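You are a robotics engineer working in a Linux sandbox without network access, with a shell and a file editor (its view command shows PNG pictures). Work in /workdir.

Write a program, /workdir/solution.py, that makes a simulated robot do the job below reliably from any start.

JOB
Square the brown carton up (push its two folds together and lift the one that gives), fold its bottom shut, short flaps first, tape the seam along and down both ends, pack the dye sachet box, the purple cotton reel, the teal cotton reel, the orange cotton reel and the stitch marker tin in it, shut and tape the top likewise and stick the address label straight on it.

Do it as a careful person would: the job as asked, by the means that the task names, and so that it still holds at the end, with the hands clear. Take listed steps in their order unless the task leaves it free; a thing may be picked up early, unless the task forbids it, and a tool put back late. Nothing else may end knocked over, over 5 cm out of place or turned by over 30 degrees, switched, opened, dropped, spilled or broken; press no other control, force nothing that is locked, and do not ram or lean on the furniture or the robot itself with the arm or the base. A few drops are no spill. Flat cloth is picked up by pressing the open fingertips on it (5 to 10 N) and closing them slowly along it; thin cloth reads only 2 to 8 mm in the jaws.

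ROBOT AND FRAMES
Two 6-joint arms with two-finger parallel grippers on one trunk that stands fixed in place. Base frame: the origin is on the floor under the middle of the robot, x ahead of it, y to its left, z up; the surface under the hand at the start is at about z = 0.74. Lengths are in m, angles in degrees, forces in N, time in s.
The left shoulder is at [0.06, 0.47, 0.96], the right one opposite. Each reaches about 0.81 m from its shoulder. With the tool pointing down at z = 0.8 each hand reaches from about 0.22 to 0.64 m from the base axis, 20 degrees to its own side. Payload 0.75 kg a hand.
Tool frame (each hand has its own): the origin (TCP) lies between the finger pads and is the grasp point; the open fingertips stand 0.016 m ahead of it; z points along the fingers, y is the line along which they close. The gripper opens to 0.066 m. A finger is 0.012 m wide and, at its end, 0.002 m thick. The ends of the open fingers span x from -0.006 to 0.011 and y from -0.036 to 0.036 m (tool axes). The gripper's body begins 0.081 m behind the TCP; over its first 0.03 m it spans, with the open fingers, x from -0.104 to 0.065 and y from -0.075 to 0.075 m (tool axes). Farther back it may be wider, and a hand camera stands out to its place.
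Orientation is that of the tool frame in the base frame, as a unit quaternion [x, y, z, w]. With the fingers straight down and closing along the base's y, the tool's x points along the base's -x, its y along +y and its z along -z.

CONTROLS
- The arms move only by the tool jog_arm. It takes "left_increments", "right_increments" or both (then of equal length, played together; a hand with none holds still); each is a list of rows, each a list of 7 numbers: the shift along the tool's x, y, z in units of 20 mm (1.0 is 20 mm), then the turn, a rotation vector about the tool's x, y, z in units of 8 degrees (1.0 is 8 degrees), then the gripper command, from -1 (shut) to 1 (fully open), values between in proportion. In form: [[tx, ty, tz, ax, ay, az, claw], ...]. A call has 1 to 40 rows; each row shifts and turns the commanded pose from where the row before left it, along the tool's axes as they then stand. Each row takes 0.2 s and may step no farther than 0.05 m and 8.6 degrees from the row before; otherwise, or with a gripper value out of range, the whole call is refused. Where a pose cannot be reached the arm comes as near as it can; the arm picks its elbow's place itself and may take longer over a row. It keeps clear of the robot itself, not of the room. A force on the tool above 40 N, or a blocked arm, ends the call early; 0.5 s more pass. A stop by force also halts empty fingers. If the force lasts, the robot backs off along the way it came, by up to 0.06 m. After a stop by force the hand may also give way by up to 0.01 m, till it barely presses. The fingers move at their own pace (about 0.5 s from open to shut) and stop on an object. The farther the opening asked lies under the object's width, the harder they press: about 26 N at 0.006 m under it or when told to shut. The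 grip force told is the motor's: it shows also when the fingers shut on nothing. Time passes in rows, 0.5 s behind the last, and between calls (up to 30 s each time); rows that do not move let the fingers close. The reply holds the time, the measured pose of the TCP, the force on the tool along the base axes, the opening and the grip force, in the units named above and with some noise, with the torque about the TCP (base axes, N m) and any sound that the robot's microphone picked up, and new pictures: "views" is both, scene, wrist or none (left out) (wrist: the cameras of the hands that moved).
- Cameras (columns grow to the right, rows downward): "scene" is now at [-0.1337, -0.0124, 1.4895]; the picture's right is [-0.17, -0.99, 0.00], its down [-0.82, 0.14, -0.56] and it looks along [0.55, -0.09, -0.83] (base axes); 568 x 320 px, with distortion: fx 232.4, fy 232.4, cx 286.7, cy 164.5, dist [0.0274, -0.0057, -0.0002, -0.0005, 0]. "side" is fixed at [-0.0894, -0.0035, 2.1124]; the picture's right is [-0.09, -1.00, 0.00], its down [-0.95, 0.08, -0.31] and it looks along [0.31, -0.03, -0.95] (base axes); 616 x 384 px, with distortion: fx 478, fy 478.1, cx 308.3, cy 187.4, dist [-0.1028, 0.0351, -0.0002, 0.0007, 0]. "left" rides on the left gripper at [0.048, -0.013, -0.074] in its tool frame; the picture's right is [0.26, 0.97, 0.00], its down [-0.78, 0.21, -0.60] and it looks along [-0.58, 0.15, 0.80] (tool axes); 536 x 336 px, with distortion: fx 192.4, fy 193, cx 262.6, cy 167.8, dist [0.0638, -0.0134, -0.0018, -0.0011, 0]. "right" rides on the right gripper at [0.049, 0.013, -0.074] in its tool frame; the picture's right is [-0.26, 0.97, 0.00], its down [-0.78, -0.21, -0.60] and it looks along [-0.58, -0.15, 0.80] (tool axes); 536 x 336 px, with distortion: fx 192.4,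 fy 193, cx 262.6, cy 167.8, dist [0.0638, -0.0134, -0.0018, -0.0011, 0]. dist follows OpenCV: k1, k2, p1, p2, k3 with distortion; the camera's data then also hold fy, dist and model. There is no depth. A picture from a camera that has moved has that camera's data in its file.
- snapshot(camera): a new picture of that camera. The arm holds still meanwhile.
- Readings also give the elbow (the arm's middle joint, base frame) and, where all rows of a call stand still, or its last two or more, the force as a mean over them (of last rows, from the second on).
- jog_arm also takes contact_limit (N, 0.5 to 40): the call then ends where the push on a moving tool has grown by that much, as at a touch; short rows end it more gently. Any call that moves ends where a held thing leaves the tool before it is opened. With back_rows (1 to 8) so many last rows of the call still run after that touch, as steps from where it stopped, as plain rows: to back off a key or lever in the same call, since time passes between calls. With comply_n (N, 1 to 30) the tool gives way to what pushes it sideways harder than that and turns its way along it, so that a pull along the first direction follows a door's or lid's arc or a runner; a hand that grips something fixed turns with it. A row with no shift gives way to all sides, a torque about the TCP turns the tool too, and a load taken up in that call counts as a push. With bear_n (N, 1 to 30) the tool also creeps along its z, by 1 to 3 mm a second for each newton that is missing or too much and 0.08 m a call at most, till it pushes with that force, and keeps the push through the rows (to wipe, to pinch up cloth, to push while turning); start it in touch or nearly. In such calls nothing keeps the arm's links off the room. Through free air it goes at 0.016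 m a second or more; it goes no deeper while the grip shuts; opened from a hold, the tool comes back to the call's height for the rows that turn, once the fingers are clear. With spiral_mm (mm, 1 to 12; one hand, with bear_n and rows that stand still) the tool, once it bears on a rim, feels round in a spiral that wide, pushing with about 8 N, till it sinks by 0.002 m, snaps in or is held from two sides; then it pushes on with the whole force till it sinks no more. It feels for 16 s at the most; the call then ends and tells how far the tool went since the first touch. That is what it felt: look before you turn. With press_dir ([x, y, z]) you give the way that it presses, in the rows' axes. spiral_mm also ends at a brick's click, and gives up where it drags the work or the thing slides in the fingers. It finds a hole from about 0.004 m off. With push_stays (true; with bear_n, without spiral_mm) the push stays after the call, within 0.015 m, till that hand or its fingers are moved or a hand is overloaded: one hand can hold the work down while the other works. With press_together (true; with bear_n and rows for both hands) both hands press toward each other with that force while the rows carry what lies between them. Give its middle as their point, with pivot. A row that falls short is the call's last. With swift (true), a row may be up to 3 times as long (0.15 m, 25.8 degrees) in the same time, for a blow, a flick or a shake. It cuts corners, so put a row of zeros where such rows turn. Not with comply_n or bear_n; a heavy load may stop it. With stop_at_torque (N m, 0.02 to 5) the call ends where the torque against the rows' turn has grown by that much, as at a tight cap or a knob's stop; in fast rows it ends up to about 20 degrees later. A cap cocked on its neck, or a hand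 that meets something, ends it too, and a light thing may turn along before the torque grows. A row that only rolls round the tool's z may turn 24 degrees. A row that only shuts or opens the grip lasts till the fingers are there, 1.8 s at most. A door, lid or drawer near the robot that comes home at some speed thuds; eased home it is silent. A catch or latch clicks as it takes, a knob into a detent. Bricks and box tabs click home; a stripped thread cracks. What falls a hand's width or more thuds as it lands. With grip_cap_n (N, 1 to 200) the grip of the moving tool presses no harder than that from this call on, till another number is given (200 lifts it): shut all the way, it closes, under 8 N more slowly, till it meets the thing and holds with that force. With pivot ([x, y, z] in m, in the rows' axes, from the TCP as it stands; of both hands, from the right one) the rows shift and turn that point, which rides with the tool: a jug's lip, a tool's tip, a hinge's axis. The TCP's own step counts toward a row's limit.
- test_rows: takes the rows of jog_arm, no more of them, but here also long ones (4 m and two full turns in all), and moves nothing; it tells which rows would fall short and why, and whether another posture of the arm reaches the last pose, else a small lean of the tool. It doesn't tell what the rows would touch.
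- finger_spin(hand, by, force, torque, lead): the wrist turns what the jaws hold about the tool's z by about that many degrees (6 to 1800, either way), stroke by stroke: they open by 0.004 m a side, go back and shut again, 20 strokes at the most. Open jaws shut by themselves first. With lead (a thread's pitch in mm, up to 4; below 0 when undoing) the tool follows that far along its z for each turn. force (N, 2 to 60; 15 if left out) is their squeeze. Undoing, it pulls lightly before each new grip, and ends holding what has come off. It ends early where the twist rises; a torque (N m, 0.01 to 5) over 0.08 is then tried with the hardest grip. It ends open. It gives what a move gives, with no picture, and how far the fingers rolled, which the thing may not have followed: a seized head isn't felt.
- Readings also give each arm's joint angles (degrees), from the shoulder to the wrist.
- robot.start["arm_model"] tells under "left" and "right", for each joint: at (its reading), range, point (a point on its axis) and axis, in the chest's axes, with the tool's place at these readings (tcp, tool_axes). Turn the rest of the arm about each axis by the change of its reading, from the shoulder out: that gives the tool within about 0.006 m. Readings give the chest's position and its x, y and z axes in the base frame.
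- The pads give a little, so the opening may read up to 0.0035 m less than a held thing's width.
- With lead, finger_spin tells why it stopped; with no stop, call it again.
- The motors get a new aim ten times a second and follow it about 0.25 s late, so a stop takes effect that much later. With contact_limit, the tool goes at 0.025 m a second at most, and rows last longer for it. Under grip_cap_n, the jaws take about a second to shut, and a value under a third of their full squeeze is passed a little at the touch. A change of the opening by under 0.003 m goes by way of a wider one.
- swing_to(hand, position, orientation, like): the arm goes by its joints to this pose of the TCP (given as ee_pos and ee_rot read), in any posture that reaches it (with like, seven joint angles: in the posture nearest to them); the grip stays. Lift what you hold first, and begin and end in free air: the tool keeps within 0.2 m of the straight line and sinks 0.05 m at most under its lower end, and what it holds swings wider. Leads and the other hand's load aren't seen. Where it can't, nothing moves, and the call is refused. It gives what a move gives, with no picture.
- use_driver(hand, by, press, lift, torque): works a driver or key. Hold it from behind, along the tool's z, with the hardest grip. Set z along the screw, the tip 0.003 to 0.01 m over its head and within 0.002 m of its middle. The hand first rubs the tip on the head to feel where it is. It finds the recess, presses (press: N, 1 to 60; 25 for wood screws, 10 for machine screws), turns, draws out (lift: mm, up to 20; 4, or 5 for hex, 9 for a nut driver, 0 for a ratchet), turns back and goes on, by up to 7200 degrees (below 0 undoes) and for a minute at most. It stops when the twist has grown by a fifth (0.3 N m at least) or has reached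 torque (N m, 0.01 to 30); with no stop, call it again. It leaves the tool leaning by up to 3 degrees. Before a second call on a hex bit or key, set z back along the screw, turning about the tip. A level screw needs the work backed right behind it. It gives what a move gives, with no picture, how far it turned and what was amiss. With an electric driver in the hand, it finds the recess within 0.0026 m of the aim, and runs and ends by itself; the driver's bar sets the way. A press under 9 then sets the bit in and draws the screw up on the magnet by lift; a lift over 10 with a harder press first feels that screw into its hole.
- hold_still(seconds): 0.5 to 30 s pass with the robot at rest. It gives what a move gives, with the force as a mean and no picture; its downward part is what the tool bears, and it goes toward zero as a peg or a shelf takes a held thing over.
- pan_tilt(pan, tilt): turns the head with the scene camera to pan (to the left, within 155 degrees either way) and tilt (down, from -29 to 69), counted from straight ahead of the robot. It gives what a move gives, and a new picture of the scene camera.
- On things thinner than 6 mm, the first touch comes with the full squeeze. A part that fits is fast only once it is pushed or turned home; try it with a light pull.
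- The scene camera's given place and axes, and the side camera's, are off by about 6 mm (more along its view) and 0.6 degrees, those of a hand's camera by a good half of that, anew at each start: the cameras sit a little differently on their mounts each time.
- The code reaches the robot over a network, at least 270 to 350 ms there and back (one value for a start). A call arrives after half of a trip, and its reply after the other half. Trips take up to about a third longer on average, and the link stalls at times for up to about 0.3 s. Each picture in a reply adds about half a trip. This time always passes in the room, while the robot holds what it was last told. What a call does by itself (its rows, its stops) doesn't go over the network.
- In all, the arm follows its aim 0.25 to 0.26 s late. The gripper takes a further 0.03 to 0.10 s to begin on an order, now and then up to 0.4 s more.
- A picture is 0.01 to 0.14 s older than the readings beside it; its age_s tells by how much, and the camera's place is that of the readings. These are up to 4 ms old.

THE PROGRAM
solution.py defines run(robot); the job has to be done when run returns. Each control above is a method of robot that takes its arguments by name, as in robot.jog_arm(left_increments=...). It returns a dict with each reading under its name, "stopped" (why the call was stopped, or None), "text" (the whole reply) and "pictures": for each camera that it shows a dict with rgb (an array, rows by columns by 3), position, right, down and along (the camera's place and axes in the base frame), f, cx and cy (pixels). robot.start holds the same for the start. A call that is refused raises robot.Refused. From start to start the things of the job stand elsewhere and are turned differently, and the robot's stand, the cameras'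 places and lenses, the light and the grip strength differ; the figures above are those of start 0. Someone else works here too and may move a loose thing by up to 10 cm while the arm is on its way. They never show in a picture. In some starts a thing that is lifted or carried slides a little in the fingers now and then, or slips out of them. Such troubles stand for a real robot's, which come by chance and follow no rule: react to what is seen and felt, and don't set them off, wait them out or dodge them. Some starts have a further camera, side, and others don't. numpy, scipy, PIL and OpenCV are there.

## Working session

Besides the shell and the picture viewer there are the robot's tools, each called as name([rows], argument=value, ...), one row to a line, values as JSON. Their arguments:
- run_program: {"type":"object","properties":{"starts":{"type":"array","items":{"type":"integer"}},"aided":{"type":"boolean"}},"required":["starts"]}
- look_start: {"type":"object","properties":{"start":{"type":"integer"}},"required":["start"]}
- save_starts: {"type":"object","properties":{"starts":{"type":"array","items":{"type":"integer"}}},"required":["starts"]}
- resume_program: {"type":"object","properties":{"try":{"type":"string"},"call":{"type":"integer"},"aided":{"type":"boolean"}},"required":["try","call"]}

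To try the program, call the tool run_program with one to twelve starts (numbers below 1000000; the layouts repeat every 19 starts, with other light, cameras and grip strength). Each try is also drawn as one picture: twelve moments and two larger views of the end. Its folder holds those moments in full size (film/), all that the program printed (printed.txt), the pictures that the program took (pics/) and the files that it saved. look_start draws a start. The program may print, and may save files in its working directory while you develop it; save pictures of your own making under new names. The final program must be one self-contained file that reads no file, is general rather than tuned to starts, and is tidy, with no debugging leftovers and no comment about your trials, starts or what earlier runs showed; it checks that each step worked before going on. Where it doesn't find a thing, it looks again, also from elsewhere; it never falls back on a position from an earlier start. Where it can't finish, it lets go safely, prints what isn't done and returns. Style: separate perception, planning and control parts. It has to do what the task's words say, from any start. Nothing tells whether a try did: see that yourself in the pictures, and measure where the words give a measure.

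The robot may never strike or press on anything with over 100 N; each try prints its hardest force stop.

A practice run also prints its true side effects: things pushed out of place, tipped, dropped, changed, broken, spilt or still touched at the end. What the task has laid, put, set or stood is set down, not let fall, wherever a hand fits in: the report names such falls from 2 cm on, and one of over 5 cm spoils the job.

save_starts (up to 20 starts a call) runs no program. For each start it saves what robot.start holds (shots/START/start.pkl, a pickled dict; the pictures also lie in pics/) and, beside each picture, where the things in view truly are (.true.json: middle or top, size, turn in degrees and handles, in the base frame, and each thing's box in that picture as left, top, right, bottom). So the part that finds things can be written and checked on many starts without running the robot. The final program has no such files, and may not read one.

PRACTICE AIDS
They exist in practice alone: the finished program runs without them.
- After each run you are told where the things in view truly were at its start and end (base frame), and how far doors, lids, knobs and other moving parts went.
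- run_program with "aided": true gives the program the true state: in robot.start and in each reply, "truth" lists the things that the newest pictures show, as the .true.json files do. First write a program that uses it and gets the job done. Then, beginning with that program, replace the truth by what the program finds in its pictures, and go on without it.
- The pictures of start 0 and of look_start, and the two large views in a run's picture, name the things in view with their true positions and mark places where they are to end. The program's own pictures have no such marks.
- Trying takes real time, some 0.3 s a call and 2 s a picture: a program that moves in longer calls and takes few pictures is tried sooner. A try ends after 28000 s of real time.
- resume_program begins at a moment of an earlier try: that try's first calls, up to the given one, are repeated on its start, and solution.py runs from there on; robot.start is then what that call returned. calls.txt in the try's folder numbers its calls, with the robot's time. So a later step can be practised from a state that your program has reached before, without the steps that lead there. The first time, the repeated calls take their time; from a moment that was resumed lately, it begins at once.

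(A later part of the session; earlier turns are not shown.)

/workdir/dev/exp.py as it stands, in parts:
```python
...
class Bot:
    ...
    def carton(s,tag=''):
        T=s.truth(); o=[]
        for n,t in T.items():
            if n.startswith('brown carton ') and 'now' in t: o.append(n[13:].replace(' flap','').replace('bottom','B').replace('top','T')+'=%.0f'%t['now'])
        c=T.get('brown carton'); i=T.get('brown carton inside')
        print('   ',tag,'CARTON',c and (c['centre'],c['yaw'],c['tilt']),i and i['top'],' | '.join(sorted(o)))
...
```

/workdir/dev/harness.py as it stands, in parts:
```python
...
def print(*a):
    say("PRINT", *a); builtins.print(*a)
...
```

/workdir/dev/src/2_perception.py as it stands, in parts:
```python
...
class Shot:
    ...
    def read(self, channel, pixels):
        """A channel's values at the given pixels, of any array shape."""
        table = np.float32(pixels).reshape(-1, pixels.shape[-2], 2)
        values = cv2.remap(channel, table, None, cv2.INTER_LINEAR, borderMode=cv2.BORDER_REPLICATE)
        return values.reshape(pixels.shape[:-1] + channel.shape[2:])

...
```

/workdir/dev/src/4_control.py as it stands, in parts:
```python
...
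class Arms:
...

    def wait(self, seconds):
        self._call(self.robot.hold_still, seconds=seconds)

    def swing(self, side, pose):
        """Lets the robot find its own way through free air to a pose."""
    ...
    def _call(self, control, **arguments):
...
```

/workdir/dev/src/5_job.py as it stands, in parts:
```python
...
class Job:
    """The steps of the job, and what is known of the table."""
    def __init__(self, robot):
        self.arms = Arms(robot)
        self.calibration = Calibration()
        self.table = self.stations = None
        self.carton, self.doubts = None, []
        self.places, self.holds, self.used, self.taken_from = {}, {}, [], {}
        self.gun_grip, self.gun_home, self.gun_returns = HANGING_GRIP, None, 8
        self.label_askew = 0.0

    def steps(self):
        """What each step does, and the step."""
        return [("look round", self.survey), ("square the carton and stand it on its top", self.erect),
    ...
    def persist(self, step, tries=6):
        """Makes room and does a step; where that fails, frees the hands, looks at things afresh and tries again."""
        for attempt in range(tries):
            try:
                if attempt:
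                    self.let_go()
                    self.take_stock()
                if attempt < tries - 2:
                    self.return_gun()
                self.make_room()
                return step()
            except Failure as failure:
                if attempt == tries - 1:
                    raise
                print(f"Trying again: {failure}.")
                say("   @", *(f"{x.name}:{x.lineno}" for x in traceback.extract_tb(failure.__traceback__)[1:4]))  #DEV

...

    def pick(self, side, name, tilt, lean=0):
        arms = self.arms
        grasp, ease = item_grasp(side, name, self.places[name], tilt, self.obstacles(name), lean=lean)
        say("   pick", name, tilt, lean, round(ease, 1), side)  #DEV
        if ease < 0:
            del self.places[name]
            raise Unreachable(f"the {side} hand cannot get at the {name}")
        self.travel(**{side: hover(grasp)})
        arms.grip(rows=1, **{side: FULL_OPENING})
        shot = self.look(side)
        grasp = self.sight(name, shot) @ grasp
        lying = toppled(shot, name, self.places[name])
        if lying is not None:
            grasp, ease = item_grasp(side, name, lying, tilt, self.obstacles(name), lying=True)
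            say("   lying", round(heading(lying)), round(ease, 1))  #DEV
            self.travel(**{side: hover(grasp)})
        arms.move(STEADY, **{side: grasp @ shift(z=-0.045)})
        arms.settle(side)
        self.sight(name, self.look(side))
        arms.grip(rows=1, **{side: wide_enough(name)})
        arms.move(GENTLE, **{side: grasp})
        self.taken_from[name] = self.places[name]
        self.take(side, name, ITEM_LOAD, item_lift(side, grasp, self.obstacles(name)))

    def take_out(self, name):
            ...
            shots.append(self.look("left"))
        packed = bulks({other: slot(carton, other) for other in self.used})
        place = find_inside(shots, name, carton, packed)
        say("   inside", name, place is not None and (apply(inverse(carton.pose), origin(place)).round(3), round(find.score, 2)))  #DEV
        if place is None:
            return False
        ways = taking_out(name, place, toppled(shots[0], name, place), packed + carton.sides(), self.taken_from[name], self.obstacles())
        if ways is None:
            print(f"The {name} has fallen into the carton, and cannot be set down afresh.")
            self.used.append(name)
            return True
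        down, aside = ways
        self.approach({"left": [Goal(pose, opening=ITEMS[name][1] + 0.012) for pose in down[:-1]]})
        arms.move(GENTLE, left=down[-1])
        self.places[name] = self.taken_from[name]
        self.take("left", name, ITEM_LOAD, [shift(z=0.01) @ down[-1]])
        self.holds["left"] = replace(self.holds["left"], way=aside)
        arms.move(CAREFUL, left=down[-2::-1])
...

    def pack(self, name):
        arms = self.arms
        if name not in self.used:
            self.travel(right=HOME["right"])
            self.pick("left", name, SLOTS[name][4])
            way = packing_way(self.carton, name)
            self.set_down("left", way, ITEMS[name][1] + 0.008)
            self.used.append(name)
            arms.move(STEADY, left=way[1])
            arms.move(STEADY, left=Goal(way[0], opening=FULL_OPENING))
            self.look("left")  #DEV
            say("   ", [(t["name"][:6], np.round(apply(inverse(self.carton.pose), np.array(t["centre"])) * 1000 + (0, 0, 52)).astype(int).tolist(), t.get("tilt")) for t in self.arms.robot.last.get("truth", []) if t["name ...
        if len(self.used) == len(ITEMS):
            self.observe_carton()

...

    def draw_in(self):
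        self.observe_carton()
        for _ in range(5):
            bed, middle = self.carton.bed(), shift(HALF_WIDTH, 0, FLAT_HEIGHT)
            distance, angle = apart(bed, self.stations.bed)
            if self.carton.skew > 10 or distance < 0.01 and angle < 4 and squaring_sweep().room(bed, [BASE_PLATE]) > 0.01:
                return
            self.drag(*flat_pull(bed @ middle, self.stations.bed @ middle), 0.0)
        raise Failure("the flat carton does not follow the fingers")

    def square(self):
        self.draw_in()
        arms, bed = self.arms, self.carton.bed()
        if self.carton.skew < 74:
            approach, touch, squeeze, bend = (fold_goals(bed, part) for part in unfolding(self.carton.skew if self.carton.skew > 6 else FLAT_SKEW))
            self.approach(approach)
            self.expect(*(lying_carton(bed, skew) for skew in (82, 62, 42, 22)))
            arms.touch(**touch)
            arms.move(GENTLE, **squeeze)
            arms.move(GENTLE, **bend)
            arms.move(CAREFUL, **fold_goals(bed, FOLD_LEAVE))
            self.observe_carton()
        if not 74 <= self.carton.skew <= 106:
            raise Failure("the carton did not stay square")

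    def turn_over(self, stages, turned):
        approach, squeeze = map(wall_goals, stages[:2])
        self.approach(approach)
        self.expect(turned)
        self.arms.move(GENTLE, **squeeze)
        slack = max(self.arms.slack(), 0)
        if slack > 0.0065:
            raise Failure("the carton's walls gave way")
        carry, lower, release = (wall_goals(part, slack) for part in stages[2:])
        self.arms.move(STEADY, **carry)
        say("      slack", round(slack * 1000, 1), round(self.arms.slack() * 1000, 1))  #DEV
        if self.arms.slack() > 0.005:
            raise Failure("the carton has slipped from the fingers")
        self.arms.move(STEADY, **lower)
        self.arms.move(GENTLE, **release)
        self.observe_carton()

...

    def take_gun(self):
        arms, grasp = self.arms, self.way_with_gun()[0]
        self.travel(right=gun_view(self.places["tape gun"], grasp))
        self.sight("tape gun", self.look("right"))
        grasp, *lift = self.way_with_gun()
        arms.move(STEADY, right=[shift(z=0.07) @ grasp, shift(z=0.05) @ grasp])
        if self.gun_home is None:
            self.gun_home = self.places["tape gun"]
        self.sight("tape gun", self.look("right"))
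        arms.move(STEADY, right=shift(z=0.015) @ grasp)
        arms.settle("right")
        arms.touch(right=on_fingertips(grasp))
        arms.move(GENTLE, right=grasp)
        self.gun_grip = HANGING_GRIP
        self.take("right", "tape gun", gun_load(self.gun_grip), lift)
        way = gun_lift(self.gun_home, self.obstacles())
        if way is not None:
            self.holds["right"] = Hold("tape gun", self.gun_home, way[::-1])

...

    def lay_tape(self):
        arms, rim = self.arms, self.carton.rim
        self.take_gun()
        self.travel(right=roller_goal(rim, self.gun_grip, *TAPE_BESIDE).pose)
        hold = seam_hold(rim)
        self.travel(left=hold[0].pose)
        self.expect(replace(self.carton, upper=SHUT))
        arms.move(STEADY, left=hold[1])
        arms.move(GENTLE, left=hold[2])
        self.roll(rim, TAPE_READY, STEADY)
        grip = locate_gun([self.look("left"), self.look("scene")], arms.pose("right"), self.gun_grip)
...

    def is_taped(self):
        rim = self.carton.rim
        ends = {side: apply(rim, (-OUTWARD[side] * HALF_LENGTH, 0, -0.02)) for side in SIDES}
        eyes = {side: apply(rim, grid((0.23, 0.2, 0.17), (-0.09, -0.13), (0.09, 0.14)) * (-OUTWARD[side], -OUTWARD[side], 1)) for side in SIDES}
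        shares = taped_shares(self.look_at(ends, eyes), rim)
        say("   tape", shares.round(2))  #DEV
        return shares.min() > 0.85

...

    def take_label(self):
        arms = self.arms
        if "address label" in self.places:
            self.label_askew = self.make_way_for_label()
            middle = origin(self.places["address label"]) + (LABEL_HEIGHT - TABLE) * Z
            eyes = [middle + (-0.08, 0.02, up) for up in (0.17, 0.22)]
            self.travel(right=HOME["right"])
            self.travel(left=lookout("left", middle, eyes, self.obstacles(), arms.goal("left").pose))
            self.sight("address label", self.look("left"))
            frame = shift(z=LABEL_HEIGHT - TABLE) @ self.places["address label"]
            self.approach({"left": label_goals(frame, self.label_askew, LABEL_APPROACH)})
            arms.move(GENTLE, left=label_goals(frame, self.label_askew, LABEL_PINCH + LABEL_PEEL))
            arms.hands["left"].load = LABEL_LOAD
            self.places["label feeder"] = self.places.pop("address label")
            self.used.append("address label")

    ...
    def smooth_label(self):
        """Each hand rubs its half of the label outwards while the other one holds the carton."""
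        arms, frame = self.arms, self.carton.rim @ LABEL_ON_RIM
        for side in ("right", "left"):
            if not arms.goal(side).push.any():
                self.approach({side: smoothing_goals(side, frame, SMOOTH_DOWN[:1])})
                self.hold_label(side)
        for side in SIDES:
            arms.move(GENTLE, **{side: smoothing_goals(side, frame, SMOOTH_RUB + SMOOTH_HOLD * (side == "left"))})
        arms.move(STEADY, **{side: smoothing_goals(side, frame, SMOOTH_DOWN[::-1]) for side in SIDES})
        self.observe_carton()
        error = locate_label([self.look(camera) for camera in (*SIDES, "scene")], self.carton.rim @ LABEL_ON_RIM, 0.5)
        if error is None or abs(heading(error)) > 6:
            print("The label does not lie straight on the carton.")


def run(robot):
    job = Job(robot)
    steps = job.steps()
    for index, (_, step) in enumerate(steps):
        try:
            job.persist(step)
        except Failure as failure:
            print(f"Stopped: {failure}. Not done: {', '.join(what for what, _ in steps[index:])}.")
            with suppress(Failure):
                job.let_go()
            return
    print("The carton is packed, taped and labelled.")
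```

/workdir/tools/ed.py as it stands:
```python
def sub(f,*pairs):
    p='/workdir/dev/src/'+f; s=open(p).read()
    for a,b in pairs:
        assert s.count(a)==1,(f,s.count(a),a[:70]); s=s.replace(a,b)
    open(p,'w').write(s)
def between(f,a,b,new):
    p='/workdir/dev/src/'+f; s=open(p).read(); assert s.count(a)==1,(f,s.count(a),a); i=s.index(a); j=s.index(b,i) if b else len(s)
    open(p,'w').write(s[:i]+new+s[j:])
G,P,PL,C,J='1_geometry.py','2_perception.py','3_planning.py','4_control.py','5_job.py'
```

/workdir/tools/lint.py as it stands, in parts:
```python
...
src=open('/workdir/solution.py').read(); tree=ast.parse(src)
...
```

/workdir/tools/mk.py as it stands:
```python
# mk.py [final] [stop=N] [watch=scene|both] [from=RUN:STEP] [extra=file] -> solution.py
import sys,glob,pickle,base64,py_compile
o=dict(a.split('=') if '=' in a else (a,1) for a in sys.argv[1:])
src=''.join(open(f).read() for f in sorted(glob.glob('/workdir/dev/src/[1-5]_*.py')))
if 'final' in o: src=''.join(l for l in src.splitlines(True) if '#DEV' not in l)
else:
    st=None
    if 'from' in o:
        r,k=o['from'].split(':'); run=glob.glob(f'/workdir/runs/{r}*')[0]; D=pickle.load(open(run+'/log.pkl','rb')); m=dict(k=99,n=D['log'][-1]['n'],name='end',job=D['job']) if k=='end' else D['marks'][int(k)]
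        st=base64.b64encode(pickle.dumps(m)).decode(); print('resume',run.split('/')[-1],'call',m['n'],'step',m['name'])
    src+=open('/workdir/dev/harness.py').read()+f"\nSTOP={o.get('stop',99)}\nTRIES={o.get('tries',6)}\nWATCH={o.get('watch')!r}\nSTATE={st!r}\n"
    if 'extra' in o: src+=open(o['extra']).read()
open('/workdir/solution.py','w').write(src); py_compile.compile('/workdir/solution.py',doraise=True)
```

```bash
cd /workdir && cat > /tmp/e.py <<'E'
exec(open('/workdir/tools/ed.py').read())
sub(C,('''    def wait(self, seconds):
        self._call(self.robot.hold_still, seconds=seconds)

''',''))
sub(J,
('''        self.label_askew = 0.0

''','''        self.label_askew = 0.0
        self.flaws = []

'''),
('''            print(f"The {name} has fallen into the carton, and cannot be set down afresh.")
''','''            self.flaws.append(f"the {name} fell into the carton and could not be set down afresh")
'''),
('''            print("The label does not lie straight on the carton.")
''','''            self.flaws.append("the label is not seen to lie straight on the carton")
'''),
('''        """Makes room and does a step; where that fails, frees the hands, looks at things afresh and tries again."""
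''','''        """Makes room and does a step; where that fails, frees the hands, looks at things afresh and tries again.

        The last tries go on without first bringing back a fallen gun.
        """
'''),
('''    def pick(self, side, name, tilt, lean=0):
''','''    def pick(self, side, name, tilt, lean=0):
        """Takes a thing from the table, looking twice on the way down in case it has been moved."""
'''),
('''    def pack(self, name):
''','''    def pack(self, name):
        """Sets a thing down in its slot in the carton."""
'''),
('''    def draw_in(self):
''','''    def draw_in(self):
        """Draws the flat carton to where there is room to square it."""
'''),
('''    def square(self):
''','''    def square(self):
        """Pushes the two folds of the lying carton together, and lifts the one that gives."""
'''),
('''    def turn_over(self, stages, turned):
''','''    def turn_over(self, stages, turned):
        """Takes the carton between both hands, rolls it in the air and sets it down as turned."""
'''),
('''    def take_gun(self):
''','''    def take_gun(self):
        """Takes the tape gun by its handle, and notes the way back to where it first lay."""
'''),
('''    def lay_tape(self):
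''','''    def lay_tape(self):
        """Rolls one strip up the far end, along the seam and down the near end, while the left hand holds the carton."""
'''),
('''    def take_label(self):
''','''    def take_label(self):
        """Pinches the label's free end and peels it off its feeder, unless that has been done."""
'''),
('''    def is_taped(self):
''','''    def is_taped(self):
        """Whether the pictures show tape all along the seam and down both ends."""
'''),
('''def run(robot):
    job = Job(robot)''','''def run(robot):
    """Does the steps in their order; where one cannot be done, lets go and tells what is left."""
    job = Job(robot)'''),
('''        except Failure as failure:
            print(f"Stopped: {failure}.''','''        except Exception as failure:
            print(f"Stopped: {failure}.'''),
('''    print("The carton is packed, taped and labelled.")''','''    print(f"All steps are done, but {' and '.join(job.flaws)}." if job.flaws else "The carton is packed, taped and labelled.")'''))
E
python3 /tmp/e.py
cat > tools/wrap.py <<'E'
import tokenize,io,glob,ast,sys
W=120
def once(src):
    L=src.split('\n'); toks=list(tokenize.generate_tokens(io.StringIO(src).readline))
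    stack=[]; cands={}; endstack={}
    for k,t in enumerate(toks):
        r,c=t.start; prev=toks[k-1]
        if stack and prev.end[0]==r and prev.type not in(tokenize.NL,) and t.type not in(tokenize.NL,tokenize.COMMENT) and t.string not in ')]}':
            kind=None
            if t.string=='for': kind=0
            elif prev.string==',' and not stack[-1][3]: kind=1
            elif t.string in('if','and','or','else'): kind=2 if t.string!='else' else 2.5
            elif t.string in('+','-') and prev.string not in '([{,*/@+-=' and prev.string not in('else','in','if'): kind=3
            elif t.string in('@',): kind=4
            if kind is not None and c>prev.end[1]: cands.setdefault(r,[]).append((c,kind,list(map(tuple,stack))))
        if t.type==tokenize.OP and t.string in '([{': stack.append([r,c,t.string,False])
        elif t.type==tokenize.OP and t.string in ')]}': stack.pop()
        elif stack and t.string in('for','lambda'): stack[-1][3]=True
        elif stack and t.string in('in',':'): stack[-1][3]=False
        if t.type in(tokenize.NL,tokenize.NEWLINE): endstack[r]=list(map(tuple,stack))
    for r,l in enumerate(L,1):
        if len(l)<=W or '#DEV' in l: continue
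        best=None
        for c,kind,st in cands.get(r,[]):
            if any(b[0]==r and b[1]>=c for b in endstack.get(r,[])): continue
            ind=st[-1][1]+1; a=l[:c].rstrip(); b=' '*ind+l[c:]
            if len(a)>W or len(b)>W or ind>75: continue
            key=(len(st)+kind*0.4+(len(b)-ind<12)*1.1,-c)
            if best is None or key<best[0]: best=(key,a,b)
        if best: L[r-1:r]=best[1:]; return '\n'.join(L)
    return None
for f in sorted(glob.glob('/workdir/dev/src/[1-5]_*.py')):
    s=o=open(f).read()
    while (n:=once(s)) is not None: s=n
    assert ast.dump(ast.parse(s))==ast.dump(ast.parse(o))
    open(f,'w').write(s)
E
cp -r dev/src /tmp/prewrap; python3 tools/wrap.py; diff -r /tmp/prewrap dev/src | grep '^>' | cut -c3- | head -170; python3 tools/mk.py final; python3 tools/lint.py 120
```

```text
    body = [grid((-0.018, 0.022), (-0.075, -0.04, 0.04, 0.075), (-0.076, -0.1)),
            grid((-0.03, 0.03), (-0.035, 0.035), (-0.081, -0.14, -0.2))]
    cameras = [grid((-0.104, -0.065), (-0.022, 0.022), (-0.091, -0.135)),
               grid((0.055, 0.065), (-0.02, 0.02), (-0.072, -0.09))]
        return apply(self.pose,
                     [(cos(angle), sin(angle), end) for angle in range(0, 360, 30) for end in (-1, 1)] * self.half)
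    return [Box(pose @ shift(z=-0.09), np.array([0.03, 0.075, 0.106])),
            Box(pose @ shift(-0.02, 0, -0.11), np.array([0.085, 0.025, 0.036]))]
        return bulk("label feeder",
                    place) + [block(place @ shift(z=LABEL_HEIGHT - TABLE - 0.01), (LABEL_LENGTH, LABEL_WIDTH, 0.01))]
    roll = [Box(gun @ shift(*GUN_HUB) @ turn(Z, angle), np.array([ROLL_RADIUS, 0.0147, 0.024]))
            for angle in range(0, 180, 30)]
        return [Box(panel.pose @ shift(y=-0.02), panel.half + 0.02 * Y)
                for index, panel in enumerate(self.panels()) if index % 3 < 2]
        bent = [x * radial + 2 * p1 * x * y + p2 * (r2 + 2 * x * x),
                y * radial + p1 * (r2 + 2 * y * y) + 2 * p2 * x * y]
    return [Patch(top, {hue: 0.5, "white": -0.2, "table": -0.5}, radius, 0.016),
            Patch(top, {hue: -0.3, "white": 0.2}, 0.015),
        patch for level in (TABLE, TABLE + height) for patch in (Patch(level, inside, 0, half=half),
                                                                 Patch(level, around, 0.012, 0, half))]
    return [Patch(top, {"white": 0.7, "table": -0.6, **coloured}, radius),
            Patch(top, {"white": -0.6, "table": 0.2}, radius + 0.012, radius),
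                 Patch(TABLE + 0.055, {"orange": 0.3, "red": -0.3, "table": -0.3}, ROLL_RADIUS, 0.039,
                       centre=GUN_HUB[:2]),
    (UPSIDE_DOWN, [Patch(TABLE + 0.052, {"red": 0.2, "orange": -0.2, "table": -0.2}, 0, half=(0.02, 0.008),
                         centre=(0.04, -0.031)),
                   Patch(TABLE + 0.052, {"orange": 0.2, "red": -0.2, "table": -0.2}, 0, half=(0.02, 0.006),
                         centre=(0.04, -0.052)),
    (ON_EDGE, [Patch(TABLE + 0.1, {"orange": 0.6, "red": -0.6, "table": -0.4}, 0, half=(0.035, 0.022),
                     centre=(0.03, 0)),
    sharpness = [np.maximum(ramp((shot.eye[2] - TABLE) / far, 0.5, 0.65), ramp(far, 0.28, 0.22))
                 for shot, far in zip(shots, distances)]
    views = [[shot.at(sum(weight * shot.hues[hue] for hue, weight in patch.hues.items()),
                      charts[patch.height].points) * share
        score = sum(correlate(np.float32(sum(seen)), patch.stencil(stencil, yaw))
                    for patch, seen in zip(pattern, views))
        if borne and np.all(np.abs(apply(inverse(carton.pose),
                                         origin(pose))[:2]) < (HALF_LENGTH - 0.015, HALF_WIDTH - 0.012)):
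    bare = (shot.at(shot.hues["table"] * (shot.light > 0.58),
                    chart.points) > 0.4) & (np.abs(chart.points[..., 0] - 0.4) < 0.2)
    _, parts, sizes, _ = cv2.connectedComponentsWithStats(cv2.morphologyEx(np.uint8(bare), cv2.MORPH_OPEN,
                                                                           np.ones((3, 3))))
    motion, _ = search_blocks(shots, [shot.card for shot in shots], carton.panels(), origin(carton.pose), radius,
                              turns, 0.005)
    motion, _ = search_blocks([shot], [2 * np.maximum(hue, shot.hues["white"]) - 1], [lying], origin(lying.pose), 0.012,
                              range(0, 180, 6), 0.001)
    inside, around = (np.mean(card > 0.5) / (np.mean(np.abs(card) > 0.5) + 1e-9)
                      for card in map(np.concatenate, (inside, around)))
        best = max((replace(carton, upper=(*carton.upper[:index], angle, *carton.upper[index + 1:]))
                    for angle in range(-60, 91, 6)), key=covered)
    values, misfits = fit_outline(shots, lambda values: varied(values).panels(), np.array([0.015, 0.015, 5, 6] + flaps),
                                  (16, 10, 6, 3))
    values, misfits = fit_outline(shots, lambda values: gun_blocks(tcp @ inverse(varied(values))), spread,
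                                  (20, 12, 6, 3))
            self.gains[name] = TABLE_COLOUR / np.median([colour for colour in colours if colour is not None]
                                                        or [TABLE_COLOUR], axis=0)
    low, high = np.min([JOINT_RANGE[0] + (0, 0, 12, 0, 0, 0), first, last],
                       axis=0), np.max([JOINT_RANGE[1], first, last], axis=0)
        path = np.clip(first + shares * (last - first)
                       + np.minimum(1, 4 * np.minimum(shares, 1 - shares)) * detour, low, high)
        left, right = (arm_points(side, joints_for(side, rows[side][:index + 1][-1].pose), hand_points())
                       for side in SIDES)
            [goal_at(start, 0, 10), goal_at(start, 0, 10, 5), goal_at(goal, 0, 10, 5), goal_at(goal, 0, 10),
             goal_at(goal, 0.012, 0)],
        return edge_goal(point, -end * X, tilt,
                         force * unit(folds[-end] - folds[end]) - weight).within(bed @ shift(-SHOVE))
            [(skew, 0, tilt, 0, wide), (skew, 0, tilt, 0, tight),
             (skew, 0, tilt, np.interp(skew, (20, 75), (12, 4)), tight)],
FOLD_LEAVE = [(115, 24, 75, 2), (98, 4, 52, 1), (85, 0, 45, 0, (0.012, 0.012), 0.01),
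              (85, 0, 45, 0, (0.025, 0.035), 0.06)]
        return replace(edge_goal(end * (HALF_LENGTH + gap - slack) * X, -end * X, tilt, -end * force * X),
                       opening=0.036).within(frame)
    release = [(goal, tilts[1], force), (goal, tilts[1], 0), (goal, tilts[1], 0, 0.03),
               (shift(z=0.06) @ goal, tilts[1], 0, 0.045)]
    return turning_over(bottom_up.pose @ shift(z=-0.012), upright.pose @ shift(z=0.012) @ turn(X, 180),
                        (50, 130), 180, 12)
            [(goal, 0.002, -0.027, opening)
             for opening in (0.033, 0.05, 0.05)] + [(goal, 0.002, 0.03, 0.05), (goal, -0.06, 0.04, 0.05)])
        pose = fingertips(point - (0.0055 + gap) * normal + 0.6 * end * beyond * X,
                          sin(lean) * end * Y - cos(lean) * Z, -end * Y)
    passed = np.vstack([apply(step, hand) for step in (pose, pose @ shift(z=-0.03), hover(pose), shift(z=0.03) @ pose,
                                                       shift(z=0.06) @ pose)])
    for slant, askew in sorted(grid((44, 35, 25, 15, 5), (0, -5, 5, -10, 10, -14, 14)),
                               key=lambda pair: 2 * abs(pair[1]) - pair[0]):
                way.append(next((step
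                                 for step in slanted if gun_ease(between(way[-1], step, 3), obstacles) >= 1), pose))
    ends = [apply(turn(Y, angle), (-reach, 0, height))
            for angle in range(0, 61, 10)] + [(-0.01, 0, reach + up) for up in (-0.004, 0.035)]
        if clearance(points,
                     obstacles) > 0 and points[:, 1].min() > table.corners()[:, 1].min() and gun_lift(place, obstacles):
        return min(gun_ease(way(*option), obstacles), 1) + min(clearance(lying, obstacles) / 0.02,
                                                               0.5) - 0.1 * option[0]
    views = [shift(*ahead * place[:3, 0] + up * Z) @ grasp
             for ahead, up in ((0.04, 0.15), (0.02, 0.15), (0.04, 0.12), (0, 0.17))]
    gun = shift(along, aside, height) @ turn(Z, slew) @ aimed((0, 0, 0), -Y,
                                                              sin(lean) * X - cos(lean) * Z) @ shift(*-GUN_ROLLER)
TAPE_FAR_HALF = [(0.127, 0.012, -2, (-5, 0)), (0.122, 0.027, 0, (-1, 0)), (0.086, 0.027, 4),
                 (0.084, 0.015, 6, (-1, -10)),
    return [Goal(shift(along, 0, height) @ turn(Y, pitch + (pitch - 15) * abs(askew) / 90) @ grip,
                 opening=opening).within(frame)
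LABEL_LEAVE = [(PINCHED, 0.01, 26, 0.008)] * 3 + [(-0.072, 0.012, 31, 0.008), (-0.085, 0.03, 34, 0.008),
                                                  (-0.09, 0.07, 30, 0.008)]
        paths, points = [], [place_points(carton.panels(), *edge_points(carton.panels(), 0.02)[:2])
                             for carton in cartons]
    return Sweep.of([tube, upright, spread], wall_goals(standing_up(tube, tube)[-1]),
                    wall_goals(turning_upright(upright, upright)[-1]),
    works = [short_flap_goals(short_flap_carry(rim, rim)[1]),
             long_flap_goals(rim, sum(long_flap_fold(0 if bottom_up else SPREAD), [])),
    stages = [TAPE_BESIDE, *TAPE_READY, *TAPE_FAR_PRESS, *TAPE_FAR_WALL, *TAPE_FAR_HALF, *TAPE_NEAR_HALF,
              *TAPE_NEAR_WALL,
    return Sweep.of([carton], *works, {"right": roller_goals(rim, HANGING_GRIP, stages)},
                    held=gun_load(HANGING_GRIP).points)
    return Sweep.of([], {"left": label_goals(shift(z=LABEL_HEIGHT - TABLE), askew,
                                             LABEL_APPROACH + LABEL_PINCH + LABEL_PEEL)})
    return apply(bed, grid(np.linspace(0.001 - HALF_LENGTH, 2 * HALF_WIDTH + HALF_LENGTH, 20),
                           np.linspace(-1, 1, 14) * (WALL / 2 + FLAP), (CARD,)))
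            points += [apply(self.bed, squaring_sweep().points), flat_outline(blend(bed, self.bed, 0.5)),
                       flat_outline(self.bed)]
    return best_place(squaring_sweep(), beds, fixed,
                      lambda place: 0.45 * (place is not bed) + 0.5 * apart(place, bed)[0])
    pack = best_place(packing_sweep(),
                      places_on(np.arange(0.28, 0.345, 0.01), np.arange(-0.03, 0.025, 0.01), (-97, -90, -84)), fixed,
    bottom, top = (best_place(taping_sweep(bottom_up), candidates, fixed,
                              lambda place: overhang(place, table) + origin(place)[1])
        ease = min(peeling.margin(feeder) / 6,
                   peeling.room(feeder, [block(spot, (2 * HALF_LENGTH, 2 * HALF_WIDTH, WALL + 2 * CARD))]) / 0.02, 1)
                             clearance(outline, others) - 0.008, left - outline[:, 1].max(),
                             outline[:, 0].min() - near + 0.015])
        for spot in filter(serves,
                           self.spots(name, places, side == "left", 0.68 if parking else 0.6) if grasps else []):
        self._play(straight_rows({side: self.goal(side) for side in paths},
                                 {side: goals_of(side, path) for side, path in paths.items()}, pace))
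                obstacles = obstacles + hand_bulk(hand.goal.pose) + (hand.load.bulk(hand.goal.pose)
                                                                     if hand.load else [])
                reverses[side] = hand.trim_by(np.clip(hand.joints - joints_for(side, self.pose(side)), -1.5, 1.5),
                                              reverses[side])
WIDTHS = {**{name: size[1:] for name, size in ITEMS.items()}, "dye sachet box": (0.03, 0.04, 0.046),
          "tape gun": (0.023,)}
        flat = search_carton([self.calibration.correct(shots[0])], lying_carton(placed(0.35, -0.1, TABLE, -90)), 0.25,
                             range(-40, 41, 4))
            centre, radius = {"leaflet": ((0.55, y - 0.07), 0.15),
                              "tape gun": ((0.42, y - 0.42), 0.2)}.get(name, ((0.38, y + 0.32), 0.3))
        place = find(shots, name, centre, radius,
                     bulks(self.places, name) + [BASE_PLATE, self.carton.bulk()], **options)
            if name not in [*self.places,
                            *self.used] and not (self.seek(name) or self.take_out(name)) and name != "tape gun":
        self.travel(**{side: lookout(side, targets[side], eyes[side], self.obstacles(), self.arms.goal(side).pose)
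                       for side in eyes})
        ways = taking_out(name, place, toppled(shots[0], name, place), packed + carton.sides(), self.taken_from[name],
                          self.obstacles())
                if not upright and any(clearing.gap(name, self.places[name]) < -0.008
                                       for name in ITEMS if name in self.places):
        approach, bend, back = ({side: goals(self.carton.rim, stages[side][part])[side] for side in SIDES}
                                for part in range(3))
        eyes = {side: apply(rim, grid((0.23, 0.2, 0.17), (-0.09, -0.13),
                                      (0.09, 0.14)) * (-OUTWARD[side], -OUTWARD[side], 1)) for side in SIDES}
    print(f"All steps are done, but {' and '.join(job.flaws)}."
          if job.flaws else "The carton is packed, taped and labelled.")
2914 lines; {110: 133, 120: 22, 125: 10, 130: 6, 140: 1}
454         """The picture, smoothed, with the camera's flattening of bright colours undone and overexposed ones deepened."""
708     """The motion, by up to radius and one of the turns about centre, that lays blocks best on the shots' channels, and its score."""
779     """Looks for the end of the card within reach pixels of the model's outline; with sign -1 the card is outside of it."""
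906     """How much of the tape's lane is warmer than the card beside it: down the -x end, along the seam and down the +x end."""
1190     """Where shut fingers press on the flat carton to draw a frame on its middle towards a goal, and the motion to expect.
1496     """1 or more where the right arm has room enough on a way, and does not fold up against itself; negative where it cannot go."""
1503     """The way up from a grasp of the lying gun, with the fingers as near to the hanging grip as room allows; None if there is none."""
1643     """The rim's frame for the way down the near wall, corrected by the height at which the roller was felt to bear on the top.
1671     """The left hand's fingers above one another; a stage gives their tips' place along and above the label, their pitch and the opening.
1698     """A hand's fingertips side by side on the label; a stage gives their place towards the hand's end, their height and their force."""
1720         """Each work is a path of goals for one hand or both; held lists the points of what the right one holds in the last."""
1864     """How far askew the fingers take the label, and where the carton stands meanwhile: at its present place, if that will do."""
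1874         return ease - abs(askew) / 80 - 0.3 * (spot is not place) - 0.5 * apart(spot, place)[0] - 4 * overhang(spot, table)
1921         """Free places for a thing up to x = far, those with room all round first; for good, they are clear of the work."""
1971         """The thing to move next, with smaller margins where the table is crowded; None if none need or can be moved."""
2126         """Moves one hand or both by their joints, round the obstacles and a hand that stays; in turn where they would meet."""
2467         """Lowers what a hand holds along a way, and opens the hand; a little higher if the thing already bears there."""
2515         """If a thing has fallen into the open carton, puts it back where it was taken from; returns whether it was there.
2601             if self.carton.skew > 10 or distance < 0.01 and angle < 4 and squaring_sweep().room(bed, [BASE_PLATE]) > 0.01:
2611             approach, touch, squeeze, bend = (fold_goals(bed, part) for part in unfolding(self.carton.skew if self.carton.skew > 6 else FLAT_SKEW))
2788         """Rolls one strip up the far end, along the seam and down the near end, while the left hand holds the carton."""
2832         """Slides the carton to where the label can be taken and laid on it; returns how far askew the fingers take it."""
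no docstring: ['taping_sweep', 'choose_stations', 'panels', 'project', 'goal_at', '__init__', '__init__']
```

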